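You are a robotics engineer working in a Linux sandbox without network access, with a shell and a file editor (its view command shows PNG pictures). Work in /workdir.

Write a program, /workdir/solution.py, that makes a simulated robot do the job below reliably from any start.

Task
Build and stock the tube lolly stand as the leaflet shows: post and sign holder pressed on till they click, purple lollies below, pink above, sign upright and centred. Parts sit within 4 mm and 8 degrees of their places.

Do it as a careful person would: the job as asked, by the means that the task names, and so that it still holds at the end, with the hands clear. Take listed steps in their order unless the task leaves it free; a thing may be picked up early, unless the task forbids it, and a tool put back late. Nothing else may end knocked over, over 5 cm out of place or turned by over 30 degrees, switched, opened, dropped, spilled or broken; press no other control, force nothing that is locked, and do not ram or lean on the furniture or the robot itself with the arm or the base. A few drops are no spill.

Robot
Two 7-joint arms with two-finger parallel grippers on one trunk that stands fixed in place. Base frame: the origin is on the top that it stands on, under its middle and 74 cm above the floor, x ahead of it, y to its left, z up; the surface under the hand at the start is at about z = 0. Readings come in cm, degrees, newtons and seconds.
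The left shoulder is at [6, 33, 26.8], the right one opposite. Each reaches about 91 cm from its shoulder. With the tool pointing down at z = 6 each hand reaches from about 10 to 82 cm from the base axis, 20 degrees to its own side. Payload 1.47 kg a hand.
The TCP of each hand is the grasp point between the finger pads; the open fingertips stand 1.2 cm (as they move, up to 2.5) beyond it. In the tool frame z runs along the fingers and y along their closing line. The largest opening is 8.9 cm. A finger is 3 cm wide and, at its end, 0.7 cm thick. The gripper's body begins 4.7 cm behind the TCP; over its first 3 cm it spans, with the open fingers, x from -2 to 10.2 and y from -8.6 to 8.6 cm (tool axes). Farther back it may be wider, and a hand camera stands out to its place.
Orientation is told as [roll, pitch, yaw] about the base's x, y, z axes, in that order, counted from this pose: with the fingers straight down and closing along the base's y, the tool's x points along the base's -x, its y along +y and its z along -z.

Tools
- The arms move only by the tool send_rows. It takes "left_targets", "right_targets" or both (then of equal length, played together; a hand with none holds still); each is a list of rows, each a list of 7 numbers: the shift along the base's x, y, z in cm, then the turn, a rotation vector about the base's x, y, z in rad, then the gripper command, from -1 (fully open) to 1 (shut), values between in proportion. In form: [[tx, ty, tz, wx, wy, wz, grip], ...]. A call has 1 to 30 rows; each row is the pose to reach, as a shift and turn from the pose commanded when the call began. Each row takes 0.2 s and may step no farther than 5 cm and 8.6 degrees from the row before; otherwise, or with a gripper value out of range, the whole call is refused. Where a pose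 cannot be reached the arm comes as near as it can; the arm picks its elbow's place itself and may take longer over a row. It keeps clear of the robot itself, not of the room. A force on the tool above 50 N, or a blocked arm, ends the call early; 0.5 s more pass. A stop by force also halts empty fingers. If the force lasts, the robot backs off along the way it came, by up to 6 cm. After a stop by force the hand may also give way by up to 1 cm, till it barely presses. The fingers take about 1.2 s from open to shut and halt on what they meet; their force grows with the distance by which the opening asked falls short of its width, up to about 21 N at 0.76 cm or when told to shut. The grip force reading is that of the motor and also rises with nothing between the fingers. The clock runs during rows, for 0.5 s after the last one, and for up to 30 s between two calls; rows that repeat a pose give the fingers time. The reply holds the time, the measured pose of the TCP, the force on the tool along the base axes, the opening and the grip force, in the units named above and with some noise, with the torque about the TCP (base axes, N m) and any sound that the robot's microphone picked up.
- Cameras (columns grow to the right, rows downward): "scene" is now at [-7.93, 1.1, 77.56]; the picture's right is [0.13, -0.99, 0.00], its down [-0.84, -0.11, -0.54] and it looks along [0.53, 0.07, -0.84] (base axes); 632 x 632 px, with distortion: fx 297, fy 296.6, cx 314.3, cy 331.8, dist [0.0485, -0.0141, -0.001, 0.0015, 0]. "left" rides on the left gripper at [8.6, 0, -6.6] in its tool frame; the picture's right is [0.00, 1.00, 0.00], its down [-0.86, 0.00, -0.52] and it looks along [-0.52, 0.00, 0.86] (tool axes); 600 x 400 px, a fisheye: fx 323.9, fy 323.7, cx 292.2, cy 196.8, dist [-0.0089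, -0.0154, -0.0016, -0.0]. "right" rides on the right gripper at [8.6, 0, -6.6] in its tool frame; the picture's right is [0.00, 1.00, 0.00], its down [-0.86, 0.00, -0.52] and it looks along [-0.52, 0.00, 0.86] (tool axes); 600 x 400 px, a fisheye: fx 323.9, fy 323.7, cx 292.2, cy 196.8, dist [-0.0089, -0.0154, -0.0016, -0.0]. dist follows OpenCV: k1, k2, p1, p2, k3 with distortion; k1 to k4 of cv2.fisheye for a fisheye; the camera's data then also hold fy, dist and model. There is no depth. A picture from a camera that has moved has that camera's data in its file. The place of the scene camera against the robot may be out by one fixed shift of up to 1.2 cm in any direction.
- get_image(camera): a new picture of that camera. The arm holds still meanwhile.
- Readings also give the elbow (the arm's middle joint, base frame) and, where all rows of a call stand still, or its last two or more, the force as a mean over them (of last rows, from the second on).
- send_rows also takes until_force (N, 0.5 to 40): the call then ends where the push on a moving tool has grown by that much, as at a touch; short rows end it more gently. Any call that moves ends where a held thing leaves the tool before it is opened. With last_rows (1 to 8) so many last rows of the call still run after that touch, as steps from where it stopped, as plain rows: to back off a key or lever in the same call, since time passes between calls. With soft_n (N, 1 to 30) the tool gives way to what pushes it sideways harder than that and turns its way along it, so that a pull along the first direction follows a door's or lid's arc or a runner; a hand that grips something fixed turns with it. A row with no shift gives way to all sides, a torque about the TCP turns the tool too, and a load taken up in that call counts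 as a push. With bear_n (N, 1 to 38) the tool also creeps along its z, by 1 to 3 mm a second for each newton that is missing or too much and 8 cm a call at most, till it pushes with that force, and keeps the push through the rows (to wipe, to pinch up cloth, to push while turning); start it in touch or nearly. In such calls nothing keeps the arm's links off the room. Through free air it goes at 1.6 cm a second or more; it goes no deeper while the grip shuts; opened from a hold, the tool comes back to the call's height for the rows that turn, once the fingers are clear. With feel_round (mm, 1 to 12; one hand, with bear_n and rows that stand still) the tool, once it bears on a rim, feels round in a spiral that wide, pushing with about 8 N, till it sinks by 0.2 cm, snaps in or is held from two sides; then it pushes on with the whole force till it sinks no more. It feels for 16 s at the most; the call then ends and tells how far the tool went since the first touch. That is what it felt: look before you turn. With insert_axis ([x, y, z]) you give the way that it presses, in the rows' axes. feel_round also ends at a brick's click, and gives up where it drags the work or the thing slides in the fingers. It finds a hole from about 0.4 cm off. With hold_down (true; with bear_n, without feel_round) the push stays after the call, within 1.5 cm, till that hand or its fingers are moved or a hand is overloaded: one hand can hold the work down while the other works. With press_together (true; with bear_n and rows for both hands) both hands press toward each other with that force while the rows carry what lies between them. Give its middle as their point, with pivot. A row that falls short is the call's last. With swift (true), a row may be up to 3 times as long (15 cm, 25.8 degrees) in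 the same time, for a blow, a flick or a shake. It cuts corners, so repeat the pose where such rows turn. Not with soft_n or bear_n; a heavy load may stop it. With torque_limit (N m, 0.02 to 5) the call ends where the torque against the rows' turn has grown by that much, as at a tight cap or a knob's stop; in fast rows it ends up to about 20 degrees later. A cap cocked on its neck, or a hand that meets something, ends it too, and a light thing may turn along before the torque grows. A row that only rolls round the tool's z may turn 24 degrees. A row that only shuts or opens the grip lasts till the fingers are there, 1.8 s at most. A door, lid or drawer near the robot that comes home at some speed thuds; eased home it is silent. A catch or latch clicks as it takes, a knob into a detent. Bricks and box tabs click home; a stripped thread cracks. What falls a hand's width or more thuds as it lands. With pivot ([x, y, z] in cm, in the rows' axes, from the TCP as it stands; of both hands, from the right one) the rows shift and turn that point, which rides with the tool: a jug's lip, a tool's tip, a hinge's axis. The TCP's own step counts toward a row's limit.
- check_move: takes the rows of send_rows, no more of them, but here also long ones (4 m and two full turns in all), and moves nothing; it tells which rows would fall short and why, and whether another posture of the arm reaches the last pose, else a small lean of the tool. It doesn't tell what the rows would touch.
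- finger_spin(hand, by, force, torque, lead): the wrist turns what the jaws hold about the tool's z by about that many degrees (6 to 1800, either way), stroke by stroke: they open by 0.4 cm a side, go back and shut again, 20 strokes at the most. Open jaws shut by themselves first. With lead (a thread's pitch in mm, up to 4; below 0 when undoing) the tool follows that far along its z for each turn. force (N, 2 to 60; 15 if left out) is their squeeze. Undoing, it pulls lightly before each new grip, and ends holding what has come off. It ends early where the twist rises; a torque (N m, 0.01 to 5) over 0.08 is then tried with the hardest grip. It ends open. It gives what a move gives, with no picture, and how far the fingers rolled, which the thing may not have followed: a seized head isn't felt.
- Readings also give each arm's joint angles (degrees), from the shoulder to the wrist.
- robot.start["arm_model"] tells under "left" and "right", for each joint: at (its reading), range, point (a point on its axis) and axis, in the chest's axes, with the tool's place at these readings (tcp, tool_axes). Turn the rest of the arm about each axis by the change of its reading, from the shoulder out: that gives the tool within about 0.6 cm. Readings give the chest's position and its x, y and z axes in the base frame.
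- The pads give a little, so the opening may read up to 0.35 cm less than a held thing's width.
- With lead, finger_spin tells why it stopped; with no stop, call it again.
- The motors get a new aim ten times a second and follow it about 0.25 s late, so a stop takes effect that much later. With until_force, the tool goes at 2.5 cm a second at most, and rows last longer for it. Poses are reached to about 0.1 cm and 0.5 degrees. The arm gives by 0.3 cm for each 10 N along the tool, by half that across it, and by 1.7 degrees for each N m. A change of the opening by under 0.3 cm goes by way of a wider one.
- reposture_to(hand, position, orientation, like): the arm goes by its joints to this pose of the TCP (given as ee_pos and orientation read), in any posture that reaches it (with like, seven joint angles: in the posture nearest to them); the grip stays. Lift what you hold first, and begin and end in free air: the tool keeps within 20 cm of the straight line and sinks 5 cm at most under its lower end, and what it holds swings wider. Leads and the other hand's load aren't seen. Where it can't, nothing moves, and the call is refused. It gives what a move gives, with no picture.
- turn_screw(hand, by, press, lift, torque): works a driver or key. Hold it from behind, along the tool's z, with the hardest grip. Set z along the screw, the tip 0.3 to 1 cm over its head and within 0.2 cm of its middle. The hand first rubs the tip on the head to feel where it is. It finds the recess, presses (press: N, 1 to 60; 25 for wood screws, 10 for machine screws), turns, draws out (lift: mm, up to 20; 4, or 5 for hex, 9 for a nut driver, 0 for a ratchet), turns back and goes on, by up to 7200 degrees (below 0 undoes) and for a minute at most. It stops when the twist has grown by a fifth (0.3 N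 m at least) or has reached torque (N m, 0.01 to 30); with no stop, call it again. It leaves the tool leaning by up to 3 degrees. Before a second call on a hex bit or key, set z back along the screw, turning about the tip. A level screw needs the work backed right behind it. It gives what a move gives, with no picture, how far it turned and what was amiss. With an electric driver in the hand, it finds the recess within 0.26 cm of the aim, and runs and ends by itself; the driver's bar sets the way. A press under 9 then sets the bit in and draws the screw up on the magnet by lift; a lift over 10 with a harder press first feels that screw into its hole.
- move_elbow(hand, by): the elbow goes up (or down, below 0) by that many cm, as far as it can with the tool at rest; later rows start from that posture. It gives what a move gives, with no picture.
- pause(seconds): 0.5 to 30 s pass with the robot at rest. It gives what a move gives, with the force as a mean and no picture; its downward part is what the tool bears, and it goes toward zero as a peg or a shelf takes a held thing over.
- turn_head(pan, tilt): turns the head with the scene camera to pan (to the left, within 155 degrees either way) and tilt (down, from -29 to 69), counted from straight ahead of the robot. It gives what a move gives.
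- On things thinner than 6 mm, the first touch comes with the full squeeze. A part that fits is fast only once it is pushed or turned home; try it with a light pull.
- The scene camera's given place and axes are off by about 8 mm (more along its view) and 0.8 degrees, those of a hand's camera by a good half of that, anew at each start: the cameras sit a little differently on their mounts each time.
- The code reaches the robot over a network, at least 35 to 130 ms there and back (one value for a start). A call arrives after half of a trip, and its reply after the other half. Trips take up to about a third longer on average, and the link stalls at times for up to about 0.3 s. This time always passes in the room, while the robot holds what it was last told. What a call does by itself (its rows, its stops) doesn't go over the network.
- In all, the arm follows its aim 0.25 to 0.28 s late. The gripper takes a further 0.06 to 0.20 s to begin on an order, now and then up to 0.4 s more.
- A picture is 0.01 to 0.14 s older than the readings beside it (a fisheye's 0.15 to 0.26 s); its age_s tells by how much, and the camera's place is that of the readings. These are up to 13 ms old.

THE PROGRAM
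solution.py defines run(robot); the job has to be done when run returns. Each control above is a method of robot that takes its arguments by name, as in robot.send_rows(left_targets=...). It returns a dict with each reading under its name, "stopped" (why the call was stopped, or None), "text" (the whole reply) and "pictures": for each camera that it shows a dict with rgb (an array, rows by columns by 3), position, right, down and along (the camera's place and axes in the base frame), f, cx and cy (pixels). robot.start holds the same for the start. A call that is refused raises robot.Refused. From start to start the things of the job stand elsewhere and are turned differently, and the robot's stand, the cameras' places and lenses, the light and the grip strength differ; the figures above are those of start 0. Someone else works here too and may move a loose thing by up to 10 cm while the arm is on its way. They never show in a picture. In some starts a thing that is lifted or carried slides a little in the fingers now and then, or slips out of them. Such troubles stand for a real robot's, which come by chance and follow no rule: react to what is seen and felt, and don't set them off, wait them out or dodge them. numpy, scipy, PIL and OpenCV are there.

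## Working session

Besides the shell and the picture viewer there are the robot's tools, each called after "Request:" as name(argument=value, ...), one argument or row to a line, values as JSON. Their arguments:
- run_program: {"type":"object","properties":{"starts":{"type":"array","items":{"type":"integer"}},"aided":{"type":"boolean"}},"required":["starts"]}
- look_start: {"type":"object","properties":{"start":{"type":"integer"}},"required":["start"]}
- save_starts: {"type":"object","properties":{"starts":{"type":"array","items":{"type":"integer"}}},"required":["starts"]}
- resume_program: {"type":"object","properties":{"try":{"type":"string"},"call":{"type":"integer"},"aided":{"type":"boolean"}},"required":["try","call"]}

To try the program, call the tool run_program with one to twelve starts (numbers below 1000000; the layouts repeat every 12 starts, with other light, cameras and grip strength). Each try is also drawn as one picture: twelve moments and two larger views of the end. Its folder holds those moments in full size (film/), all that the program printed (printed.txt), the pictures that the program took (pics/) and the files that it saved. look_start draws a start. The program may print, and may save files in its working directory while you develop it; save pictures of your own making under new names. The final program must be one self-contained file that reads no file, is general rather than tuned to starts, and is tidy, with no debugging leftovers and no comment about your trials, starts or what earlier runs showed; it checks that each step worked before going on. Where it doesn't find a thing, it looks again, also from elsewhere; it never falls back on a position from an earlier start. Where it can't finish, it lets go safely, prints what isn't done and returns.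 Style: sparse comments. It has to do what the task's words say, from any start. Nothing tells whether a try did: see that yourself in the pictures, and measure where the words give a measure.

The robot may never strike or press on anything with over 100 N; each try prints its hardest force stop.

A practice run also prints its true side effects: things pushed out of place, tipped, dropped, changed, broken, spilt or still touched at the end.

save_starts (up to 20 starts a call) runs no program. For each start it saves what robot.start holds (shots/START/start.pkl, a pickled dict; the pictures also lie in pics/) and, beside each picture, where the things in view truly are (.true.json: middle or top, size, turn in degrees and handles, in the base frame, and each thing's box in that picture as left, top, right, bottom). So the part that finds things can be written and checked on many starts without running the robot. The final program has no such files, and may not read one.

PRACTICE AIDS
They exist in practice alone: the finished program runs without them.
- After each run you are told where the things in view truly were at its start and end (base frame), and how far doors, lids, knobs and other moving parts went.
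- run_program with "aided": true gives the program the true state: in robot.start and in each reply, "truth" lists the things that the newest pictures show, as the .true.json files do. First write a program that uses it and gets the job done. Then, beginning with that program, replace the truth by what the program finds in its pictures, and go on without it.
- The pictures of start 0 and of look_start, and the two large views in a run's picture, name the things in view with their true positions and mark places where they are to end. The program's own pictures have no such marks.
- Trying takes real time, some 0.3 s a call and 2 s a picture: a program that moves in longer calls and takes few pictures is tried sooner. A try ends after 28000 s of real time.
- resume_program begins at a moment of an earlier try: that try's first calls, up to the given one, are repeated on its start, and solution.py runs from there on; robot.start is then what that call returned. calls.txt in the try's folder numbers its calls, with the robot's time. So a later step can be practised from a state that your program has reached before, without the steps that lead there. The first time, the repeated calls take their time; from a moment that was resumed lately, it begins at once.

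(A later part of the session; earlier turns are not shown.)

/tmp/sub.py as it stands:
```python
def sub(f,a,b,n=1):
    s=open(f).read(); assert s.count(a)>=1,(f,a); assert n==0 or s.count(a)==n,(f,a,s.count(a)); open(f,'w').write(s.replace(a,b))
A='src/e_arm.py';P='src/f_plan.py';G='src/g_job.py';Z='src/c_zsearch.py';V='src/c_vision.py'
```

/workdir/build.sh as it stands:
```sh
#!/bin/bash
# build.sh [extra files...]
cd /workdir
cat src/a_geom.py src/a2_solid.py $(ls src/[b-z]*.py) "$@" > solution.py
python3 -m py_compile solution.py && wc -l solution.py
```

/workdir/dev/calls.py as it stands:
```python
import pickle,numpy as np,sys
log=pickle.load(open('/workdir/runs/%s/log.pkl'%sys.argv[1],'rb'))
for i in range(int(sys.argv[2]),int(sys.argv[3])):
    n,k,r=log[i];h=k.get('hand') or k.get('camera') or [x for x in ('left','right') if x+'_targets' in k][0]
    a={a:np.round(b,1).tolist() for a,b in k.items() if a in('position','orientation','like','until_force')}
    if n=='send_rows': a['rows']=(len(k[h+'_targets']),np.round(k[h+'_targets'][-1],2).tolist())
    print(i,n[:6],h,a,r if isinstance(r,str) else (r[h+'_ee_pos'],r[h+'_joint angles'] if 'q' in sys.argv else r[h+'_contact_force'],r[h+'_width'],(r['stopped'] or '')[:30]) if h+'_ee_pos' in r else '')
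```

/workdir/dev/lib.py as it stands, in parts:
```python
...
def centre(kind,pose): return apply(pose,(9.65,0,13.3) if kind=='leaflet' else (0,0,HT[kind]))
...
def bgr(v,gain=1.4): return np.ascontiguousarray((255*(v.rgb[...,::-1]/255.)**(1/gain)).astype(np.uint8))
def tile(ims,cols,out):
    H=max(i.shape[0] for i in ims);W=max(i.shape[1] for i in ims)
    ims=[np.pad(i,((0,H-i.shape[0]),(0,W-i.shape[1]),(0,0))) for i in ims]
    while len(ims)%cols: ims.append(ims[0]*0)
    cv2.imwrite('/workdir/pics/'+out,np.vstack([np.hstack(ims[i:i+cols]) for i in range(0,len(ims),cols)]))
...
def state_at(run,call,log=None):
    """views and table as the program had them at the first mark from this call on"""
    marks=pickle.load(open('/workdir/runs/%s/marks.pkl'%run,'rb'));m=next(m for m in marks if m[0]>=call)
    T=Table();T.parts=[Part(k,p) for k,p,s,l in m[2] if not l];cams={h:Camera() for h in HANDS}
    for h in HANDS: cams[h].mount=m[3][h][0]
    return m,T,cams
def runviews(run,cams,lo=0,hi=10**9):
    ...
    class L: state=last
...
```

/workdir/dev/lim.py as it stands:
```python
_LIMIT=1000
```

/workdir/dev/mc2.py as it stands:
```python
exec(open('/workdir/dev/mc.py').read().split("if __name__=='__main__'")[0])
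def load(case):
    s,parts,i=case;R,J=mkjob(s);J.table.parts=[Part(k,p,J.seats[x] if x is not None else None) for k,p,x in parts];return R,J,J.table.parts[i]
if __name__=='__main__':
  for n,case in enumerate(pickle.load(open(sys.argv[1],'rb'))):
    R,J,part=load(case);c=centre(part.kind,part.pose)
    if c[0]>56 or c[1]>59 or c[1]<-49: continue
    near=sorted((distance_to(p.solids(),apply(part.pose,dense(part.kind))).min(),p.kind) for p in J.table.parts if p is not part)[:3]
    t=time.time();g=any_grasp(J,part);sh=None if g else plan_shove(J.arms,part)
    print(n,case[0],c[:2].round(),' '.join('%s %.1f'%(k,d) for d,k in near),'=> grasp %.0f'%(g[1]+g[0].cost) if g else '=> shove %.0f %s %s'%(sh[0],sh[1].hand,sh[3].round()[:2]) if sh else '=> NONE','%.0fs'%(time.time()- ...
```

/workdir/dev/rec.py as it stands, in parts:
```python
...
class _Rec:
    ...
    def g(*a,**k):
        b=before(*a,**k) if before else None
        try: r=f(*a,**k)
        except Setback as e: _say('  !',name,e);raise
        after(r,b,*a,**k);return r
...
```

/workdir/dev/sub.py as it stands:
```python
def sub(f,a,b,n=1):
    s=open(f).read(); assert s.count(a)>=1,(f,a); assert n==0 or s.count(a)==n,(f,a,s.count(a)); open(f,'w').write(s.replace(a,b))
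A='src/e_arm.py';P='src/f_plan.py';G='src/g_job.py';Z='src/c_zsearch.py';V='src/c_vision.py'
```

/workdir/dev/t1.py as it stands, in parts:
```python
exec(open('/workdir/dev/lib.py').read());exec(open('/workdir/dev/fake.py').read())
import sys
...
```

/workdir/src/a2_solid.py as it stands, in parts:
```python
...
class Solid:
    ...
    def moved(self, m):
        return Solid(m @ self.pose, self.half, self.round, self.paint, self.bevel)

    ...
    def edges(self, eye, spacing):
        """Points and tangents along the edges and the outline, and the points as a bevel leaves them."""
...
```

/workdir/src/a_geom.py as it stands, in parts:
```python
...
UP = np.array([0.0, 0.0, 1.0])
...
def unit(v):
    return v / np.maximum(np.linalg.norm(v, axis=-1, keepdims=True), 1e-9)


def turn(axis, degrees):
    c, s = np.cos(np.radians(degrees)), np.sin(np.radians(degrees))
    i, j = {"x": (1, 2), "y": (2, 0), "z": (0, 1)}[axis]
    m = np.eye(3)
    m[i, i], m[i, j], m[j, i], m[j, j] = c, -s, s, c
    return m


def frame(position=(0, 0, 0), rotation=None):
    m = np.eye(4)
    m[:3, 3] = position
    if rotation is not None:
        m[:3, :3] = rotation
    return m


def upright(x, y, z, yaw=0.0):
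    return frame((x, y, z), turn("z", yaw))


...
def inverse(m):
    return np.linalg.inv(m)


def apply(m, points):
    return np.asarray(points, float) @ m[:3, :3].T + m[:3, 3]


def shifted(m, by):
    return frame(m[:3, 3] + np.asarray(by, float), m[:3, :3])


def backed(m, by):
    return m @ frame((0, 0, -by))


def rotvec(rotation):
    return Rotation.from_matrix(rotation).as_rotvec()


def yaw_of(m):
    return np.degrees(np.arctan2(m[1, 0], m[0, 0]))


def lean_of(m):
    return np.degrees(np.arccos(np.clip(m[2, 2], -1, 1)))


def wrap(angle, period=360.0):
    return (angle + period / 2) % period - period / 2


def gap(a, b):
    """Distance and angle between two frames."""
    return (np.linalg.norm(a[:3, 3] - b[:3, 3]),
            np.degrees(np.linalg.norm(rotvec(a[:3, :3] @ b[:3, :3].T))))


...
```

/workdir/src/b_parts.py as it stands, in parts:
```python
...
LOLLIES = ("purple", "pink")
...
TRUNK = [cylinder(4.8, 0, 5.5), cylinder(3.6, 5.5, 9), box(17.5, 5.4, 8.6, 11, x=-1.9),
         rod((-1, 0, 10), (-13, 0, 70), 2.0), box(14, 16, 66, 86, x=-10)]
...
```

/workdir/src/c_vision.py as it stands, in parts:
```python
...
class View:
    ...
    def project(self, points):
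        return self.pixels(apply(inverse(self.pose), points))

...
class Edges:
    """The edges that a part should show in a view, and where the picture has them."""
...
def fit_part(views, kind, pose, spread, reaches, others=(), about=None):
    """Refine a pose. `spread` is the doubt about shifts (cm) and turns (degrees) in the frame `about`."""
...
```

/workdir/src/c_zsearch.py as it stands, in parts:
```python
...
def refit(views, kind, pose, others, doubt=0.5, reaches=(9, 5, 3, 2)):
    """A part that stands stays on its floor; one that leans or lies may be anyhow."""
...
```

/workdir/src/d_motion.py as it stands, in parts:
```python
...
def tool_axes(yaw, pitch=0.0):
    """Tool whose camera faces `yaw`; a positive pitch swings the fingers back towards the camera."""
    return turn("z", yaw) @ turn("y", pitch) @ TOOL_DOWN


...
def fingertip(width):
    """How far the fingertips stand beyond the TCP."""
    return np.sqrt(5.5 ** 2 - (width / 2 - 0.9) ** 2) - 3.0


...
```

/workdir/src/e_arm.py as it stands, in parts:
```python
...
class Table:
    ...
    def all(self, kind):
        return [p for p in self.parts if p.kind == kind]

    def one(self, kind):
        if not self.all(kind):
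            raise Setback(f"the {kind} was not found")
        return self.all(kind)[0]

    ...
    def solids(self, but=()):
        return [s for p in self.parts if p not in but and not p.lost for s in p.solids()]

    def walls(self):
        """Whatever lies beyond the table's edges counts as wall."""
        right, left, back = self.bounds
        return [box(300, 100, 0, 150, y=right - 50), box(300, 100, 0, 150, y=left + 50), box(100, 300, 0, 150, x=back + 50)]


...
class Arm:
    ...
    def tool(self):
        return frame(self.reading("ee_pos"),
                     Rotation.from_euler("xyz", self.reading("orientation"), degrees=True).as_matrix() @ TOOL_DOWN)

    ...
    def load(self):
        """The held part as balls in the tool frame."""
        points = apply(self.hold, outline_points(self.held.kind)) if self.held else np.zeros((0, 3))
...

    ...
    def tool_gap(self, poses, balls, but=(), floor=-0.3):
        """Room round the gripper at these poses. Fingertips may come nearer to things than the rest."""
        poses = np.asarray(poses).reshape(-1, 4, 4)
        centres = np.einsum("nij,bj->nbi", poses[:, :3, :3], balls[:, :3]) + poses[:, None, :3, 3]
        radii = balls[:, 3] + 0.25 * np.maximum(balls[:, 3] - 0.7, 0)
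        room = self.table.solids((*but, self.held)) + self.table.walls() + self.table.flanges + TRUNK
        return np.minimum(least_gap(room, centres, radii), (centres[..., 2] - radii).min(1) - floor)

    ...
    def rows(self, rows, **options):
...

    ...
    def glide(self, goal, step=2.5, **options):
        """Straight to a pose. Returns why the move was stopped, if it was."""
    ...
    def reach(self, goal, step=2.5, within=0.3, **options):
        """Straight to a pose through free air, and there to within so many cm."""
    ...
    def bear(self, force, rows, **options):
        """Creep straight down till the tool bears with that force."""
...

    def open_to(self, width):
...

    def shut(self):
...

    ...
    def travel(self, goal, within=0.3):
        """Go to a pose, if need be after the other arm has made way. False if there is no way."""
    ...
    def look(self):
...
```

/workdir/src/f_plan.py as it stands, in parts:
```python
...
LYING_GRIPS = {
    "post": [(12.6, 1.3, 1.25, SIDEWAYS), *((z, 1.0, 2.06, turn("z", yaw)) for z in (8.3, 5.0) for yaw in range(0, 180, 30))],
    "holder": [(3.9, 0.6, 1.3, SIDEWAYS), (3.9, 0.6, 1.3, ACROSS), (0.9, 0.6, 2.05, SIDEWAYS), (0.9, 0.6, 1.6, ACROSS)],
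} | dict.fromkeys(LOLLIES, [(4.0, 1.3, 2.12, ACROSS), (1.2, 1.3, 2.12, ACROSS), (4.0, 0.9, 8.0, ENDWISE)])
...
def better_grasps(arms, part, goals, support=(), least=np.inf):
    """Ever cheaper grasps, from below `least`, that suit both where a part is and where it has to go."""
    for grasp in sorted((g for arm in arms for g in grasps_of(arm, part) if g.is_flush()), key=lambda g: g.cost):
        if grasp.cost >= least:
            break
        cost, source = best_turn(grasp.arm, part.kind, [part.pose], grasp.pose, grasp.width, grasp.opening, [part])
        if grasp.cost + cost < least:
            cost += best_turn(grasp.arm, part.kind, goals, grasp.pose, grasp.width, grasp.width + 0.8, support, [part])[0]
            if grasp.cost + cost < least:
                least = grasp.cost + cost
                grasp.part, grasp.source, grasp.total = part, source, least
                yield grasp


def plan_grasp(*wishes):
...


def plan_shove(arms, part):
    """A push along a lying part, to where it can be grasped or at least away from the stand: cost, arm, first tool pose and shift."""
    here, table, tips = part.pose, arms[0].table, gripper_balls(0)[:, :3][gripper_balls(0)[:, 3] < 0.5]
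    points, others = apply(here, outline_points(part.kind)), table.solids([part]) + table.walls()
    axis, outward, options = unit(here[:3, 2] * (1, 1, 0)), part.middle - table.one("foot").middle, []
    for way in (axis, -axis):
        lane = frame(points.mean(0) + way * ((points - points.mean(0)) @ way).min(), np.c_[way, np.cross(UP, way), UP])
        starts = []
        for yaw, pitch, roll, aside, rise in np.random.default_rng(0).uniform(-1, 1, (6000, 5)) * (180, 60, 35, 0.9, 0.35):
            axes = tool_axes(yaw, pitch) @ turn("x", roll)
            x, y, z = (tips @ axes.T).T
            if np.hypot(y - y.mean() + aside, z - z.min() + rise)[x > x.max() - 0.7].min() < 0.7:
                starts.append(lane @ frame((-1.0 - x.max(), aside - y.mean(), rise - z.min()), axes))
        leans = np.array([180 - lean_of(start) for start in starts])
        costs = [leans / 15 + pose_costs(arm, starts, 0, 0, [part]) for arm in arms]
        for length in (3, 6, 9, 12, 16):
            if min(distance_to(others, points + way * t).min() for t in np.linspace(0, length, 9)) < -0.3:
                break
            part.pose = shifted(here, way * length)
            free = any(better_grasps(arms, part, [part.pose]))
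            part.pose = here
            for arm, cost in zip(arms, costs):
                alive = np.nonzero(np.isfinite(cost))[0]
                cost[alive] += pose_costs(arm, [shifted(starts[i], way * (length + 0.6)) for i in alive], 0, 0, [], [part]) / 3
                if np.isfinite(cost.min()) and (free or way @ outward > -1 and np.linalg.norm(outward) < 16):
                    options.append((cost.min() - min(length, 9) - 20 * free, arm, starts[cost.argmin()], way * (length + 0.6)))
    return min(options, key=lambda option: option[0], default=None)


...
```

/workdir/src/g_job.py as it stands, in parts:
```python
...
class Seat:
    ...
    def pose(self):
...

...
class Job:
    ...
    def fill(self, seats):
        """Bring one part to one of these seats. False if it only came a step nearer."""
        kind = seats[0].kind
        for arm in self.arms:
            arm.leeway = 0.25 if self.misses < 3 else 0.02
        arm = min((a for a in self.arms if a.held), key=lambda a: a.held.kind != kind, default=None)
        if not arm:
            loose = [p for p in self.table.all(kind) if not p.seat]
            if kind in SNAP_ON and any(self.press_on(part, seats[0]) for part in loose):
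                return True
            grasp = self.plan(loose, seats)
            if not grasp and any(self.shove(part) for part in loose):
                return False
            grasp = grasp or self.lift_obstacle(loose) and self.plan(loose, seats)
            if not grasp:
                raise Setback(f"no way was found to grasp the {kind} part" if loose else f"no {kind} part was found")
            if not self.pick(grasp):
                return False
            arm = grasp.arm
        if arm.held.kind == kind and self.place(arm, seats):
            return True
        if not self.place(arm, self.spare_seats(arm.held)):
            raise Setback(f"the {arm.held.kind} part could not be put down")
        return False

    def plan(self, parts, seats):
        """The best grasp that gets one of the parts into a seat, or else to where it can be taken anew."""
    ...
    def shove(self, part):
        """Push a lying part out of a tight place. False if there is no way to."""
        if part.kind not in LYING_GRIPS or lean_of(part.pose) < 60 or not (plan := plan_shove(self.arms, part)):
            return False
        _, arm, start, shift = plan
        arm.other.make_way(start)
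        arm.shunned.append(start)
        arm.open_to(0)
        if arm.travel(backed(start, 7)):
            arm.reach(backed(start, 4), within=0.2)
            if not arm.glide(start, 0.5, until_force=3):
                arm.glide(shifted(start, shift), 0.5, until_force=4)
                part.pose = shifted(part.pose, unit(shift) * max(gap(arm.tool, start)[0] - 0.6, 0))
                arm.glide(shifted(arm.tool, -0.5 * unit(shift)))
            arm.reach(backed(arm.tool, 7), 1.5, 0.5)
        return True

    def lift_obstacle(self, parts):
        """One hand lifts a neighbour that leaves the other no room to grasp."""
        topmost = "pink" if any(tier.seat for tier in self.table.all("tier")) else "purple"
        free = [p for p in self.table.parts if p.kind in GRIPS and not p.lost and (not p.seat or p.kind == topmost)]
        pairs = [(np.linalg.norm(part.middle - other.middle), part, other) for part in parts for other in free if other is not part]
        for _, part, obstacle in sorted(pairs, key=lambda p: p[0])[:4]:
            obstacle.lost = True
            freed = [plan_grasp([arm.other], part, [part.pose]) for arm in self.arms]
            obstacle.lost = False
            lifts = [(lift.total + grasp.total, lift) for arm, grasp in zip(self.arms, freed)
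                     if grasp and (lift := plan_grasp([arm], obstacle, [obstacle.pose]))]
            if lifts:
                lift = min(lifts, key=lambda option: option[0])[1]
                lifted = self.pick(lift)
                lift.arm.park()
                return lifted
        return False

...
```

```bash
cd /workdir && python3 dev/calls.py 054_start142 180 187; python3 dev/calls.py 054_start142 241 247; cat > /tmp/a.py <<'E'
exec(open('/workdir/dev/lib.py').read())
run='054_start142';m,T,cams=state_at(run,171)
V=runviews(run,cams,172,246);L=T.one('leaflet');print(L.pose[:3,3],yaw_of(L.pose))
ims=[]
for v in [v for v in V if v.pose[2,3]<20][:6]:
    im=bgr(v,1.2);e=Edges(v,'leaflet',L.pose,6,T.solids([L]))
    for p in v.project(L.solids()[0].edges(v.pose[:3,3],.5)[0]):
        if np.isfinite(p).all() and abs(p).max()<2000: cv2.circle(im,tuple(int(x) for x in p),1,(0,0,255),-1)
    cv2.putText(im,str(v.call),(3,14),0,.5,(0,255,255));ims.append(im);print(v.call,[(t['centre'],t['size'],t['yaw'],t['tilt']) for t in v.truth if 'leaf' in t['name']])
tile(ims,3,'a.png')
E
python3 /tmp/a.py
```

```text
180 send_r left {'until_force': 8, 'rows': (2, [-0.05, 0.07, -4.03, 0.0, -0.0, -0.0, 0.37])} ([48.74, 7.16, 9.19], [-0.3, -0.4, 0.3], 2.81, '')
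181 get_im left {} 
182 check_ left {} 
183 send_r left {'rows': (2, [0.44, 1.77, -2.26, -0.04, 0.0, -0.02, 0.37])} ([49.04, 8.9, 7.06], [-0.5, 0.6, 0.4], 2.81, '')
184 send_r left {'until_force': 4, 'rows': (9, [1.07, 1.91, -3.54, -0.0, -0.0, 0.01, 0.37])} ([49.91, 10.55, 4.12], [-0.9, 0.5, -0.5], 2.77, 'stopped in row 9 (left hand): ')
185 send_r left {'rows': (2, [0.0, 0.0, 0.0, 0.0, 0.0, 0.0, 0.37])} ([49.93, 10.5, 4.16], [-0.5, -0.2, -0.6], 2.83, '')
186 send_r left {'rows': (3, [-1.45, -2.98, 5.32, -0.0, -0.0, -0.0, 0.37])} ([48.32, 7.51, 9.43], [0.0, 0.5, -0.4], 2.83, '')
241 get_im left {} 
242 check_ left {} 
243 send_r left {'rows': (2, [0.72, 2.11, -2.0, 0.0, -0.01, 0.0, 0.37])} ([49.41, 7.67, 6.31], [-1.1, -0.1, -0.5], 2.79, '')
244 send_r left {'until_force': 4, 'rows': (9, [0.79, 2.71, -2.87, 0.0, 0.0, -0.01, 0.37])} ([50.0, 9.7, 4.15], [0.0, 0.4, -0.4], 2.79, 'stopped in row 9 (left hand): ')
245 send_r left {'rows': (2, [0.0, 0.0, 0.0, 0.0, 0.0, 0.0, 0.37])} ([50.0, 9.68, 4.16], [0.7, -0.2, -0.5], 2.79, '')
246 send_r left {'rows': (3, [-1.16, -4.1, 4.19, 0.0, 0.0, 0.0, 0.37])} ([48.89, 5.51, 8.46], [0.9, -0.7, -0.1], 2.79, '')
[52.37  5.85  0.  ] -0.352371457080935
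175 [([61.4, 5.7, 13.3], [42.0, 19.3, 26.5], -90.0, 0)]
177 [([61.4, 5.7, 13.3], [42.0, 19.3, 26.5], -90.0, 0)]
181 [([61.4, 5.7, 13.3], [42.0, 19.3, 26.5], -90.0, 0)]
241 [([61.4, 5.7, 13.3], [42.0, 19.3, 26.5], -90.0, 0)]
```

View /workdir/pics/a.png

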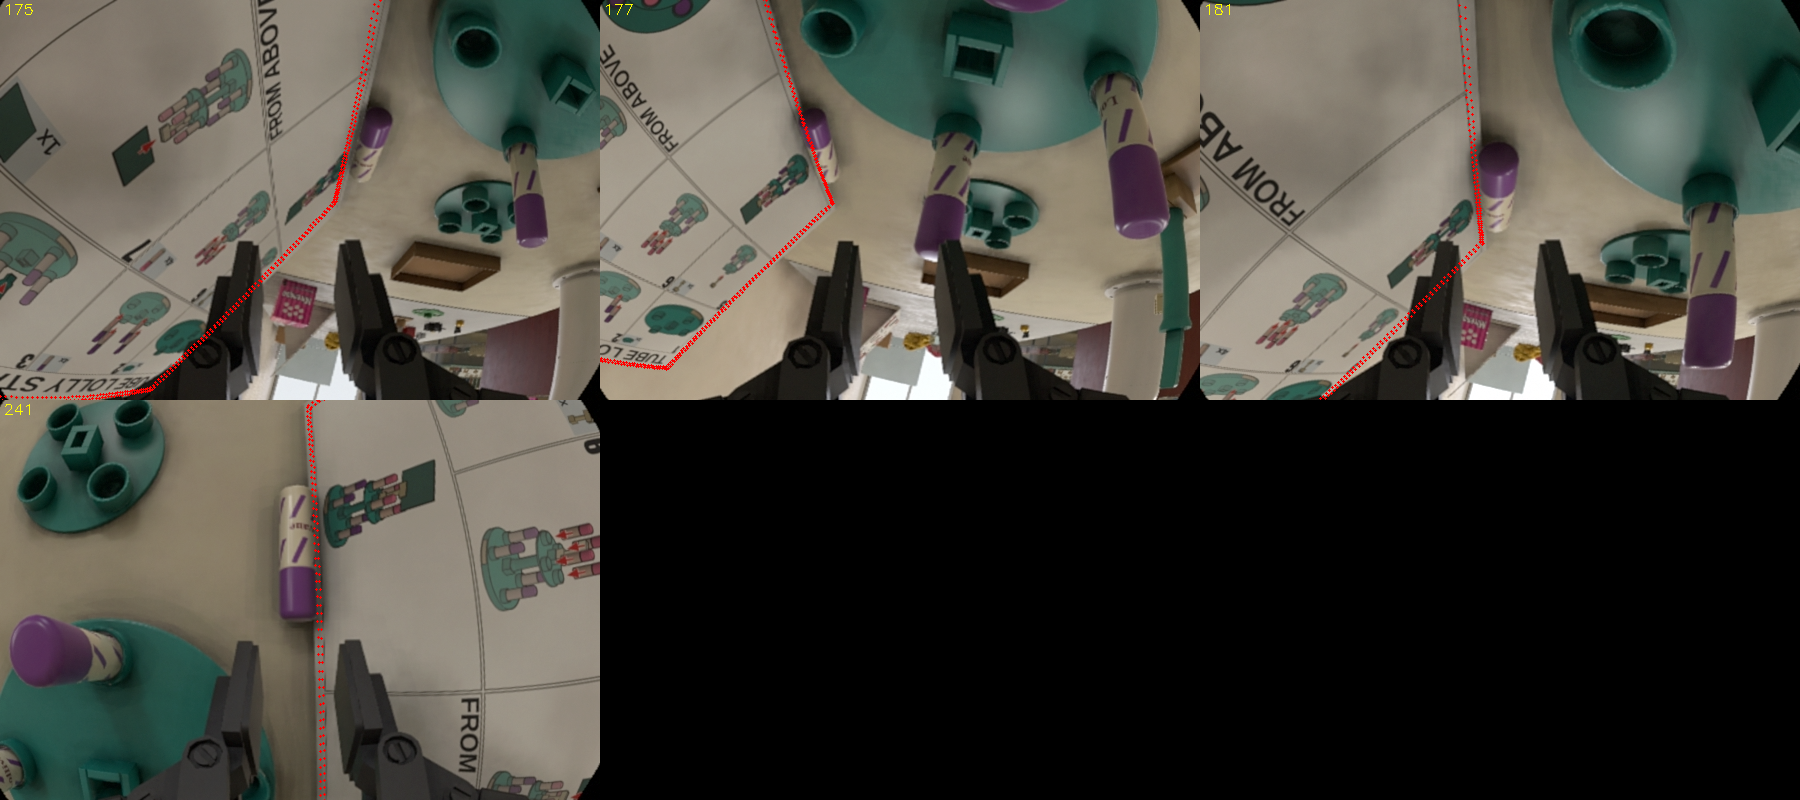

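```bash
cd /workdir && cat > /tmp/a.py <<'E'
exec(open('/workdir/dev/lib.py').read())
E=[]
for d in sorted(glob.glob('runs/04[0-9]_*/marks.pkl')+glob.glob('runs/051_*/marks.pkl')):
    marks=pickle.load(open(d,'rb'));log=pickle.load(open(d.replace('marks','log'),'rb'))
    T=[t for n,k,r in log[:60] if isinstance(r,dict) for t in r.get('truth') or [] if 'leaflet' in t['name']]
    L=[p for k,p,s,l in (marks[0][2] if marks else []) if k=='leaflet']
    if T and L: E.append(np.r_[centre('leaflet',L[0])[:2]-T[0]['centre'][:2],yaw_of(L[0])-T[0]['yaw']-90,T[0]['size']])
E=np.array(E);print(len(E),E.mean(0),E.std(0),E.min(0),E.max(0))
E
python3 /tmp/a.py; grep -n "paint" src/c_vision.py src/a2_solid.py | cut -c1-170
```

```text
40 [ 0.55  0.06 -0.09 42.   19.3  26.5 ] [0.09 0.07 0.35 0.   0.   0.  ] [ 0.28 -0.1  -0.65 42.   19.3  26.5 ] [ 0.68  0.16  0.43 42.   19.3  26.5 ]
src/c_vision.py:83:    def colour(self, paint):
src/c_vision.py:84:        """How much each pixel looks like that paint, from 0 to 1."""
src/c_vision.py:88:            if paint == "teal":
src/c_vision.py:90:            if paint in ("purple", "pink"):
src/c_vision.py:92:                fit = ramp(hue, 41, 48) * ramp(-hue, -95, -80) if paint == "purple" else ramp(-hue, -47, -40) * ramp(hue, 10, 20)
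src/c_vision.py:94:            if paint == "wood":
src/c_vision.py:96:            if paint == "paper":
src/c_vision.py:98:            if paint == "wrapper":
src/c_vision.py:105:        return self.kept(paint, lambda: make().astype(np.float32))
src/c_vision.py:127:        points, tangents, bevelled = (np.vstack(a) for a in zip(*(s.edges(eye, spacing) for s in own if s.paint or kind in LOLLIES)))
src/c_vision.py:132:            if solid.paint != "hole":
src/c_vision.py:142:        paint = np.array([s.paint or "" for s in solids] + [""])[index]
src/c_vision.py:144:        shade = np.where((paint == "hole") | ~mine & (lean_of(pose) > 60), -2, upness)  # a lying part shades what it lies on
src/c_vision.py:145:        paint = np.where(paint == "hole", "teal", paint)
src/c_vision.py:146:        telling = np.where(mine.all(0) | (mine & (paint != "")).any(0), mine & (paint != ""), mine[::-1] & (paint == "teal"))
src/c_vision.py:147:        outline = paint[0] != paint[1]
src/c_vision.py:148:        crease = ~outline & np.isin(paint[0], ("teal", "cream")) & (np.abs(shade[0] - shade[1]) > 0.45)
src/c_vision.py:160:            self.search(np.where(flip, paint[1], paint[0])[keep], reach)
src/c_vision.py:162:    def search(self, paints, reach):
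src/c_vision.py:171:        for paint in set(paints) - {"any"}:
src/c_vision.py:172:            rows = paints == paint
src/c_vision.py:173:            image = self.view.colour(paint)
src/c_vision.py:175:            floor = 0.15 * (paint == "cream")
src/c_vision.py:223:    return np.mean([s.pose[:3, 3] for s in SHAPES[kind] if s.paint], 0)
src/a2_solid.py:31:    def __init__(self, pose, half, round_=False, paint=None, bevel=0.0):
src/a2_solid.py:33:        self.pose, self.half, self.round, self.paint, self.bevel = pose, np.asarray(half, float), round_, paint, bevel
src/a2_solid.py:36:        return Solid(m @ self.pose, self.half, self.round, self.paint, self.bevel)
src/a2_solid.py:80:def box(length, width, bottom, top, paint=None, x=0.0, y=0.0):
src/a2_solid.py:81:    return Solid(frame((x, y, (bottom + top) / 2)), (length / 2, width / 2, (top - bottom) / 2), False, paint)
src/a2_solid.py:84:def cylinder(radius, bottom, top, paint=None, x=0.0, y=0.0, bevel=0.0):
src/a2_solid.py:85:    return Solid(frame((x, y, (bottom + top) / 2)), (radius, radius, (top - bottom) / 2), True, paint, bevel)
```

```bash
cd /workdir && cat > /tmp/e.py <<'E'
exec(open('/workdir/dev/sub.py').read())
sub(A,'''    def walls(self):
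''','''    def fringes(self):
        """The arms' base flanges, and the leaflet's card, which stands a little before its printed outline."""
        return self.flanges + [s.moved(frame((-0.55, 0, 0))) for leaflet in self.all("leaflet") for s in leaflet.solids()]

    def walls(self):
''')
sub(A,"self.table.walls() + self.table.flanges + TRUNK","self.table.walls() + self.table.fringes() + TRUNK")
sub(P,'''            free = any(better_grasps(arms, part, [part.pose]))
''','''            grasp = plan_grasp(arms, part, [shifted(part.pose, 0.1 * UP)])
''')
sub(P,'''(free or way @ outward''','''(grasp or way @ outward''')
sub(P,'''                    options.append((cost.min() - min(length, 9) - 20 * free, arm, starts[cost.argmin()], way * (length + 0.6)))
''','''                    total = cost.min() + (grasp.total if grasp else 30) - min(length, 9)
                    options.append((total, arm, starts[cost.argmin()], way * (length + 0.6)))
''')
sub(P,"[shifted(part.pose, 0.1 * UP)]","[part.pose]")
sub(G,'''            if not grasp and any(self.shove(part) for part in loose):
                return False
''','''            stuck = [grasp.part] * (self.misses % 5 == 4) if grasp else loose
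            if any(self.shove(part) for part in stuck):
                return False
''')
E
python3 /tmp/e.py; cat > /tmp/a.py <<'E'
exec(open('/workdir/dev/mc2.py').read().split("if __name__=='__main__':\n  for n")[0])
H=pickle.load(open('/workdir/dev/hard.pkl','rb'))
for n in map(int,sys.argv[1:]):
    R,J,part=load(H[n]);print('--',n,part.middle)
    if n!=29: L=J.table.one('leaflet');L.pose=shifted(L.pose,(.55,0,0))
    for i in range(5):
        for lee in (.25,.02):
            for a in J.arms: a.leeway=lee
            t=time.time();g=plan_grasp(J.arms,part,[part.pose]);sh=None if g else plan_shove(J.arms,part)
            if g or sh: break
        if g: print('  grasp',lee,round(g.total,1),g.width);break
        if not sh: print('  NONE');break
        part.pose=shifted(part.pose,sh[3]-.6*unit(sh[3]));print('  shove',lee,round(sh[0],1),sh[1].hand,part.middle,'%.0fs'%(time.time()-t),flush=True)
E
export OMP_NUM_THREADS=1; (python3 /tmp/a.py 29 28 10 > /tmp/o1 2>&1 & python3 /tmp/a.py 4 21 9 17 > /tmp/o2 2>&1; wait); cat /tmp/o1 /tmp/o2
```

```text
-- 29 [50.26 -1.82  1.13]
  NONE
-- 28 [50.59  8.01  1.07]
  shove 0.25 34.1 left [50.62 17.01  1.07] 12s
  shove 0.25 2.4 left [50.68 33.01  1.07] 22s
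  grasp 0.25 4.5 2.12
-- 10 [ 50.7  -10.6    1.07]
  shove 0.25 1.3 right [ 50.74 -19.6    1.07] 15s
  grasp 0.25 2.3 2.12
-- 4 [47.63 -4.59  1.07]
  shove 0.25 14.0 right [ 45.85 -20.49   1.07] 13s
  grasp 0.25 6.6 2.12
-- 21 [50.76 -8.45  1.07]
  shove 0.25 4.1 right [ 50.8  -20.45   1.07] 12s
  grasp 0.25 2.3 2.12
-- 9 [36.26 -7.71  1.07]
  shove 0.25 33.9 left [33.46 -6.62  1.07] 9s
  NONE
-- 17 [48.95 -5.56  1.07]
  shove 0.25 4.5 left [ 48.86 -14.56   1.07] 13s
  grasp 0.25 2.8 2.12
```

```bash
cd /workdir && grep -n "fringes\|stuck" src/*.py | cut -c1-150; cat > /tmp/a.py <<'E'
exec(open('/workdir/dev/mc2.py').read().split("if __name__=='__main__':\n  for n")[0])
H=pickle.load(open('/workdir/dev/hard.pkl','rb'))
n=int(sys.argv[1])
R,J,part=load(H[n]);print('--',n,part.middle)
for a in J.arms: a.leeway=.02
o=min((p for p in J.table.parts if p.kind in LOLLIES and p is not part),key=lambda p:np.linalg.norm(p.middle-part.middle));o.lost=True;print(o.kind,o.middle)
t=time.time();g=plan_grasp(J.arms,part,[part.pose]);sh=plan_shove(J.arms,part);print(g and g.total,sh and (sh[0],sh[1].hand,sh[3]),time.time()-t)
E
export OMP_NUM_THREADS=1; python3 /tmp/a.py 29
```

```text
src/e_arm.py:38:    def fringes(self):
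src/e_arm.py:136:        room = self.table.solids((*but, self.held)) + self.table.walls() + self.table.fringes() + TRUNK
src/g_job.py:247:            stuck = [grasp.part] * (self.misses % 5 == 4) if grasp else loose
src/g_job.py:248:            if any(self.shove(part) for part in stuck):
-- 29 [50.26 -1.82  1.13]
purple [47.12  1.11  6.07]
None (np.float64(9.930832532412794), 'right', array([ -1.14, -16.56,   0.  ])) 15.159296035766602
```

```bash
cd /workdir && cat > /tmp/e.py <<'E'
exec(open('/workdir/dev/sub.py').read())
sub(G,'''            grasp = self.plan(loose, seats)
            stuck = [grasp.part] * (self.misses % 5 == 4) if grasp else loose
            if any(self.shove(part) for part in stuck):
                return False
            grasp = grasp or self.lift_obstacle(loose) and self.plan(loose, seats)
''','''            for last_resort in (False, True):
                grasp = self.plan(loose, seats)
                if any(self.shove(part) for part in ([grasp.part] * (self.misses % 5 == 4) if grasp else loose)):
                    return False
                if grasp or last_resort or not self.lift_obstacle(loose):
                    break
''')
sub(G,'''        if part.kind not in LYING_GRIPS or lean_of(part.pose) < 60 or not (plan := plan_shove(self.arms, part)):
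''','''        if not (plan := plan_shove([a for a in self.arms if not a.held], part)):
''')
sub(P,'''    here, table, tips = part.pose,''','''    if part.kind not in LYING_GRIPS or lean_of(part.pose) < 60:
        return None
    here, table, tips = part.pose,''')
sub(G,'''"""One hand lifts a neighbour that leaves the other no room to grasp."""''','''"""One hand lifts a neighbour that leaves the other no room to grasp or push."""''')
sub(G,'''        for _, part, obstacle in sorted(pairs, key=lambda p: p[0])[:4]:
            obstacle.lost = True
            freed = [plan_grasp([arm.other], part, [part.pose]) for arm in self.arms]
            obstacle.lost = False
            lifts = [(lift.total + grasp.total, lift) for arm, grasp in zip(self.arms, freed)
                     if grasp and (lift := plan_grasp([arm], obstacle, [obstacle.pose]))]
''','''        for apart, part, obstacle in sorted(pairs, key=lambda p: p[0])[:4]:
            obstacle.lost = True
            costs = [grasp.total if (grasp := plan_grasp([arm.other], part, [part.pose]))
                     else 40 if apart < 10 and plan_shove([arm.other], part) else np.inf for arm in self.arms]
            obstacle.lost = False
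            lifts = [(lift.total + cost, lift) for arm, cost in zip(self.arms, costs)
                     if np.isfinite(cost) and (lift := plan_grasp([arm], obstacle, [obstacle.pose]))]
''')
E
python3 /tmp/e.py; echo "_LIMIT=300" > /tmp/lim.py; cat >> /tmp/lim.py <<'E'
_fill=Job.fill
def _f(j,seats):
    if seats[0].kind!='purple': raise RuntimeError('purple done')
    return _fill(j,seats)
Job.fill=_f
E
python3 dev/mkresume.py 053_start142 183 -52 67; ./build.sh /tmp/res.py dev/rec.py /tmp/lim.py
```

```text
183 shove
2104 solution.py
```

Request:
resume_program(
  try="053_start142",
  call=631,
  aided=true,
)

```text
start 142: the program ran to its end; ended at 1880 s after 206 calls; force stops 0; side effects: none; picture: runs/055_start142/film.png
truly, at the start (base frame, cm): weighted stand foot middle [40.5, 1.0, 1.9], turned 0.0 degrees; upper tier middle [36.4, 20.7, 1.2], turned -93.0 degrees; stand sign middle [21.9, -12.3, 5.1], turned -84.0 degrees; purple tube lolly middle [20.3, 27.3, 4.0], turned 2.0 degrees; purple tube lolly middle [25.9, 23.5, 4.0], turned -78.0 degrees; purple tube lolly middle [45.8, 37.4, 4.0], turned 176.0 degrees; purple tube lolly middle [22.8, 49.9, 4.0], turned 73.0 degrees; pink tube lolly middle [31.1, -17.6, 4.0], turned 175.0 degrees; pink tube lolly middle [44.0, -13.2, 4.0], turned 102.0 degrees; pink tube lolly middle [27.7, -6.3, 4.0], turned -20.0 degrees; pink tube lolly middle [44.5, -31.1, 4.0], turned -41.0 degrees; stand post middle [22.6, 9.7, 8.2], turned -109.0 degrees; sign holder middle [13.7, 18.4, 3.9], turned -149.0 degrees; leaflet middle [61.4, 5.7, 13.3], turned -90.0 degrees; grape lolly tray middle [33.0, 39.0, 1.1], turned -90.0 degrees; parts block middle [21.5, 6.4, 1.3], turned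 -109.0 degrees
truly, at the end (base frame, cm): weighted stand foot middle [40.5, 1.0, 1.9], turned 0.0 degrees; upper tier middle [36.4, 20.7, 1.2], turned -93.0 degrees; stand sign middle [21.9, -12.3, 5.1], turned -84.0 degrees; purple tube lolly middle [40.5, -5.5, 5.8], turned 59.0 degrees; purple tube lolly middle [40.5, 7.6, 5.8], turned -107.0 degrees; purple tube lolly middle [33.9, 1.0, 5.8], turned 131.0 degrees; purple tube lolly middle [47.1, 1.0, 5.8], turned -12.0 degrees; pink tube lolly middle [31.1, -17.6, 4.0], turned 175.0 degrees; pink tube lolly middle [44.0, -13.2, 4.0], turned 102.0 degrees; pink tube lolly middle [27.7, -6.3, 4.0], turned -20.0 degrees; pink tube lolly middle [44.5, -31.1, 4.0], turned -41.0 degrees; stand post middle [22.6, 9.7, 8.2], turned -109.0 degrees; sign holder middle [13.7, 18.4, 3.9], turned -149.0 degrees; leaflet middle [61.4, 5.7, 13.3], turned -90.0 degrees; parts block middle [21.5, 6.4, 1.3], turned -109.0 degrees; sign rest middle [21.9, -12.3, 1.0], turned -84.0 degrees
Setback: the purple part is not where it was.
RuntimeError: purple done
calls 207, real 355 s, cpu 140 s
```

```bash
cd /workdir; cut -c1-200 runs/055_start142/dev.txt | grep -v "post  \[\|holder  \[\|base \|hold  " | head -50; cat /tmp/x1.py
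```

```text
  36 STOCK 15 views; edges [-52.  67.  66.] 
  36       purple  [50.61  2.63  1.07] lean 87 err[-0.04  0.04  0.19  0.   -3.25]
  36       purple  [49.83 -0.93  1.98] lean 93 err[ 0.15 -0.12 -0.17  0.   -9.51]
  36       missing [] empty 10
  36 PICK purple right [49.83 -0.93  1.98] lean 93 cost 11.6 pitch 90
  47    hover err[ 0.05  0.05 -0.05  0.    1.82] sup [0.75 0.85 0.78] n 169
  50    picked True w 2.13
  50    placed False  err[0.04 0.02 3.65 0.   1.9 ] sup [0.75 0.85 0.78] n169
  59    push True off [ 0.08 -0.    0.06] F [-0.2 -0.1  1.8]
  61    placed True  err[-0.14 -0.14 -1.83  0.    3.  ] sup [0.42 0.93] n51
  61 PICK purple right [ 29.86 -43.7    1.07] lean 90 cost 4.8 pitch 60
  79    hover err[ 0.02  0.01 -0.21  0.   -0.47] sup [0.87 0.81 0.83] n 141
  82    picked True w 2.1
  92    push True off [ 0.01  0.03 -0.04] F [-0.7 -2.9  3.3]
  96    placed True seat err[0.02 0.02 0.   0.   0.  ] sup [0.55 0.82] n122
 108 SHOVE True purple [50.61  2.63  1.07] -> [ 50.82 -13.49   1.07]
 108 PICK purple right [ 50.82 -13.49   1.07] lean 87 cost 3.5 pitch 60
 122   ! pick the purple part is not where it was
 173 STOCK 19 views; edges [-52.  67.  66.] 
 173       purple  [ 50.02 -13.08   1.07] lean 88 err[ 0.05  0.09  0.12  0.   -2.22]
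 173       missing [] empty 9
 173 PICK purple right [ 50.02 -13.08   1.07] lean 88 cost 13.7 pitch 45
 188    hover err[ 0.07  0.04 -0.03  0.    0.73] sup [0.83 0.85 0.78] n 153
 191    picked True w 2.08
 202    push True off [0.03 0.01 0.14] F [-2.7 -0.4  0.6]
 206    placed True seat err[0.02 0.12 0.   0.   0.  ] sup [0.68 0.82] n144
 206 Traceback (most recent call last):
  File "solution.py", line 2090, in run
    try: _run(REC)
         ~~~~^^^^^
  File "solution.py", line 1996, in run
    job.work()
    ~~~~~~~~^^
  File "solution.py", line 1499, in work
    if not self.fill([s for s in seats if s.kind == seats[0].kind]):
           ~~~~~~~~~^^^^^^^^^^^^^^^^^^^^^^^^^^^^^^^^^^^^^^^^^^^^^^^
  File "solution.py", line 2102, in _f
    if seats[0].kind!='purple': raise RuntimeError('purple done')
                                ^^^^^^^^^^^^^^^^^^^^^^^^^^^^^^^^^
RuntimeError: purple done


def run(robot):
    np.set_printoptions(precision=2,suppress=True)
    J=Job(robot);arm=J.arms[1];sign=J.table.one('sign')
    def truth():
        t=[t for t in robot.get_image(camera='right')['truth'] if t['name']=='stand sign']
        return t and t[0]
    def say(tag,look=False):
        t=look and truth()
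        print(tag,arm.tool[:3,3],arm.reading('contact_force'),arm.width,arm.reading('grip_force'),t and (t['centre'],t['yaw'],t['tilt']))
    c=apply(sign.pose,4.5*UP);arm.travel(frame((*c[:2],9),tool_axes(yaw_of(sign.pose))))
    t=truth();print(t)
    # corner
    F=upright(*t['centre'][:2],0,t['yaw'])
    goal=F@frame((-5.5+2.3,4.5-2.3,fingertip(3.5)+0.03),tool_axes(-45))
    arm.open_to(5);print(arm.travel(shifted(goal,5*UP)));arm.glide(goal,.5,until_force=4);say('down')
    arm.grip=1-2*3.0/8.9;arm.rows([np.zeros(6)]*8);say('shut',1)
    arm.glide(shifted(arm.tool,2*UP),.3);say('up',1)
    arm.glide(goal,.5,until_force=4);arm.open_to(8.9);arm.glide(shifted(arm.tool,6*UP));say('free',1)
    t=truth();F=upright(*t['centre'][:2],0,t['yaw'])
    tip=fingertip(8.9)
    goal=F@frame((0,0,tip),tool_axes(0))
    print(arm.travel(shifted(goal,4*UP)));arm.reach(shifted(goal,1*UP),.5,.03)
    for f in (4,15,30):
        arm.bear(f,10);say('bear %d'%f)
    arm.shut();say('shut',1)
    arm.glide(shifted(arm.tool,3*UP),.3);say('up',1)
    if arm.width<8:
        arm.open_to(8.9);t=truth();F=upright(*t['centre'][:2],0,t['yaw']);goal=F@frame((0,0,tip),tool_axes(0))
        heel=frame((0,4.44,tip))
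        def rolled(a,y,z): return goal@frame((0,y,-z))@heel@frame(rotation=turn('x',a))@inverse(heel)
        arm.reach(rolled(5,.6,1),.5,.1);arm.glide(rolled(5,.6,-.3),.2,until_force=3);say('heel')
        arm.glide(arm.tool@frame((0,-1,0),np.eye(3))@frame((0,0,0)) if 0 else shifted(arm.tool,-goal[:3,1]+.05*UP),.2);say('pushed',1)
        arm.glide(arm.tool@heel@frame(rotation=turn('x',-5))@inverse(heel),.3);say('level')
        for f in (4,15,30):
            arm.bear(f,10);say('bear %d'%f)
        arm.shut();say('shut',1)
        arm.glide(shifted(arm.tool,3*UP),.3);say('up',1)
    arm.open_to(8.9);say('open',1)
```

```bash
cd /workdir && cp -r src keep/src_1745 && cat > /tmp/x1.py <<'E'


def run(robot):
    np.set_printoptions(precision=2,suppress=True)
    J=Job(robot);arm=J.arms[1];sign=J.table.one('sign')
    def truth():
        t=[t for t in robot.get_image(camera='right')['truth'] if t['name']=='stand sign']
        return t and t[0]
    c=apply(sign.pose,4.5*UP);arm.travel(frame((*c[:2],9),tool_axes(yaw_of(sign.pose))))
    tip=fingertip(8.9);heel=frame((0,4.44,tip))
    for mode in (0.0,0.1,-0.1,0.2,-0.2,'heel','heel2'):
        V=[arm.look()];f=refit(V,'sign',sign.pose,J.table.solids([sign]),.5,(16,8,4,2))
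        for _ in range(1):
            P=f.pose;n=P[:3,1]*np.sign(P[2,1]);Rr=Rotation.align_vectors([UP],[n])[0].as_matrix();m=apply(P,4.5*UP)
            P=frame((*m[:2],.15),Rr@P[:3,:3])@frame(-4.5*UP)
            f=fit_part(V,'sign',P,(.5,.5,0,0,0,5),(8,4,2),J.table.solids([sign]),frame(apply(P,4.5*UP)))
        sign.pose=f.pose;t=truth();m=apply(f.pose,4.5*UP);yaw=yaw_of(f.pose)
        goal=upright(*m[:2],0,yaw)@frame((0,0,tip),tool_axes(0))
        if gap(goal,arm.tool)[1]>90: goal=goal@upright(0,0,0,180)
        out=[mode,'err',m-t['centre'],round(wrap(yaw-t['yaw'],180),1)]
        def rolled(a,y,z): return goal@frame((0,y,-z))@heel@frame(rotation=turn('x',a))@inverse(heel)
        if isinstance(mode,float):
            arm.reach(rolled(0,mode,.8),.5,.03)
        else:
            arm.reach(rolled(6,.5,1),.5,.1);arm.glide(rolled(6,.5,-.3),.2,until_force=2);out+=[arm.tool[2,3]]
            arm.glide(shifted(arm.tool,-.8*goal[:3,1]+.03*UP),.2)
            arm.glide(arm.tool@heel@frame(rotation=turn('x',-4.5 if mode=='heel' else -3))@inverse(heel),.3)
            T=arm.tool@heel@frame(rotation=turn('x',-2.5 if mode=='heel' else -4))@inverse(heel);w=np.r_[T[:3,3]-arm.tool[:3,3],rotvec(T[:3,:3]@arm.tool[:3,:3].T)]
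            arm.rows([w*(i+1)/10 for i in range(10)],bear_n=10)
        for F in (4,8,15,30):
            arm.bear(F,8);out+=['|%d: z%.2f w%.2f'%(F,arm.tool[2,3],arm.width)]
        arm.shut();arm.glide(shifted(arm.tool,1.5*UP),.3);out+=['up w',arm.width,truth()['centre'][2]]
        if arm.width>8: arm.glide(shifted(arm.tool,-1.2*UP),.3,until_force=2)
        arm.open_to(8.9);arm.reach(backed(goal,8),1,.3);out+=['released',truth()['centre'][2]]
        print(*out)
E
python3 dev/mkresume.py 048_start131 402 -52 66.5; ./build.sh /tmp/res.py /tmp/x1.py; sed -n 225,271p src/c_vision.py
```

```text
402 shove
2043 solution.py

def fit_part(views, kind, pose, spread, reaches, others=(), about=None):
    """Refine a pose. `spread` is the doubt about shifts (cm) and turns (degrees) in the frame `about`."""
    about = pose @ frame(middle_of(kind)) if about is None else about
    spread = np.array(spread, float)
    free, rest, eyes = spread > 0, inverse(about) @ pose, [v.pose for v in views]

    def place(x):
        full = np.zeros(6)
        full[free] = x
        return about @ twist(full) @ rest

    def scene(x):
        placed = place(x)
        return [(view, eye, kind, placed) for view, eye in zip(views, eyes)]

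    fit = Fit(scene, spread[free], reaches, others)
    fit.pose = place(fit.x)
    return fit


def views_of(views, point, most=6, facing=None):
    """The views that show a point best, or a face there."""
    def clear(view):
        uv = view.project(point)
        return view.shows(uv, 15) and sample(view.open_pixels(), uv[None])[0, 0] > 0.5

    def size(view):
        sight = point - view.pose[:3, 3]
        return (1 if facing is None else abs(unit(sight) @ facing)) / np.linalg.norm(sight)
    return sorted(filter(clear, views), key=size, reverse=True)[:most]


def table_edge(views, side):
    """The y at which the first long line runs along the table on one side, or None."""
    ys, xs = side * np.arange(44, 80, 0.5), np.arange(14, 56, 1.0)
    grid = np.stack(np.broadcast_arrays(xs, ys[:, None], 0.0), -1)
    steps, counts = np.zeros((len(ys) - 2, len(xs))), np.full((len(ys) - 2, len(xs)), 1e-3)
    for view in views:
        uv = view.project(grid)
        light = sample(view.raw_tint()[..., 2], uv)
        seen = (sample(view.open_pixels(), uv) > 0.99) & (np.abs(view.pose[1, 3] - ys[:, None]) < 45)
        seen = seen[2:] & seen[:-2]
        steps += np.abs(light[2:] - light[:-2]) * seen
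        counts += seen
    lines = np.nonzero(np.percentile(steps / counts, 35, axis=1) > 0.07)[0]
    return ys[lines[0] + 1] if len(lines) else None
```

Request:
resume_program(
  try="048_start131",
  call=402,
  aided=true,
)

```text
start 131: the program crashed; ended at 747 s after 3 calls; force stops 0; side effects: none; picture: runs/056_start131/film.png
truly, at the start (base frame, cm): weighted stand foot middle [35.3, 7.7, 1.9], turned -81.0 degrees; upper tier middle [14.6, 21.5, 1.2], turned 3.0 degrees; stand sign middle [23.2, -9.7, 5.1], turned -93.0 degrees; purple tube lolly middle [21.5, 40.1, 4.0], turned -33.0 degrees; purple tube lolly middle [34.6, 49.5, 4.0], turned -44.0 degrees; purple tube lolly middle [44.2, 20.9, 4.0], turned -128.0 degrees; purple tube lolly middle [33.1, 27.9, 4.0], turned -94.0 degrees; pink tube lolly middle [41.4, -16.4, 4.0], turned 129.0 degrees; pink tube lolly middle [41.4, -31.5, 4.4], turned -46.0 degrees; pink tube lolly middle [14.6, -19.5, 4.0], turned -55.0 degrees; pink tube lolly middle [29.7, -10.7, 4.0], turned 81.0 degrees; stand post middle [16.2, 9.1, 8.2], turned -84.0 degrees; sign holder middle [13.2, -10.4, 3.9], turned 172.0 degrees; leaflet middle [59.7, -1.0, 13.3], turned -94.0 degrees; sign rest middle [23.2, -9.7, 1.0], turned -93.0 degrees; grape lolly tray middle [33.0, 39.0, 1.1], turned -90.0 degrees
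truly, at the end (base frame, cm): weighted stand foot middle [35.4, 7.7, 1.9], turned -81.0 degrees; upper tier middle [35.4, 7.7, 13.8], turned -81.0 degrees; stand sign middle [31.1, -8.5, 0.2], turned -92.0 degrees; purple tube lolly middle [36.4, 1.1, 5.8], turned -99.0 degrees; purple tube lolly middle [28.8, 6.6, 5.8], turned 175.0 degrees; purple tube lolly middle [41.9, 8.7, 5.8], turned -134.0 degrees; purple tube lolly middle [34.4, 14.3, 5.8], turned -130.0 degrees; pink tube lolly middle [32.9, 4.4, 17.0], turned 138.0 degrees; pink tube lolly middle [32.1, 10.1, 17.0], turned -66.0 degrees; pink tube lolly middle [37.8, 11.0, 17.0], turned -16.0 degrees; pink tube lolly middle [38.7, 5.3, 17.0], turned 60.0 degrees; stand post middle [35.4, 7.7, 9.4], turned -81.0 degrees; sign holder middle [35.3, 7.7, 19.0], turned 99.0 degrees; sign rest middle [23.2, -9.7, 1.0], turned -93.0 degrees; strawberry lolly tray middle [36.4, -27.9, 1.1], turned -98.0 degrees; parts block middle [16.6, 5.6, 1.3], turned -84.0 degrees
y/_core/fromnumeric.py:3860: RuntimeWarning: Mean of empty slice.
  return _methods._mean(a, axis=axis, dtype=dtype,
  ret = ret.dtype.type(ret / rcount)
Traceback (most recent call last):
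  File "solution.py", line 2020, in run
    V=[arm.look()];f=refit(V,'sign',sign.pose,J.table.solids([sign]),.5,(16,8,4,2))
                     ~~~~~^^^^^^^^^^^^^^^^^^^^^^^^^^^^^^^^^^^^^^^^^^^^^^^^^^^^^^^^^
  File "solution.py", line 615, in refit
    fit = fit_part(views, kind, pose, doubt * np.array([1, 1, 1, 15, 15, spin]), reaches, others)
  File "solution.py", line 513, in fit_part
    fit = Fit(scene, spread[free], reaches, others)
  File "solution.py", line 472, in __init__
    edges = [Edges(view, kind, pose, reach, others) for view, _, kind, pose in scene(x[:-1])]
             ~~~~~^^^^^^^^^^^^^^^^^^^^^^^^^^^^^^^^^
  File "solution.py", line 399, in __init__
    points, tangents, bevelled = (np.vstack(a) for a in zip(*(s.edges(eye, spacing) for s in own if s.paint or kind in LOLLIES)))
                                                        ~~~^^^^^^^^^^^^^^^^^^^^^^^^^^^^^^^^^^^^^^^^^^^^^^^^^^^^^^^^^^^^^^^^^^^^^
  File "solution.py", line 399, in <genexpr>
    points, tangents, bevelled = (np.vstack(a) for a in zip(*(s.edges(eye, spacing) for s in own if s.paint or kind in LOLLIES)))
                                                              ~~~~~~~^^^^^^^^^^^^^^
  File "solution.py", line 159, in edges
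    rows, o = [fixed_edges(tuple(self.half), self.round, self.bevel, spacing)], self.local(eye)
               ~~~~~~~~~~~^^^^^^^^^^^^^^^^^^^^^^^^^^^^^^^^^^^^^^^^^^^^^^^^^^^
  File "solution.py", line 108, in fixed_edges
    return np.vstack([line_points(np.insert(signs, axis, 0) * half, axis, half[axis], spacing)
                      ~~~~~~~~~~~^^^^^^^^^^^^^^^^^^^^^^^^^^^^^^^^^^^^^^^^^^^^^^^^^^^^^^^^^^^^^
  File "solution.py", line 100, in line_points
    steps = np.linspace(-reach, reach, 2 + int(2 * reach / spacing) if reach > 0.05 else 0)[:, None]
                                           ~~~^^^^^^^^^^^^^^^^^^^^^
ValueError: cannot convert float NaN to integer
```

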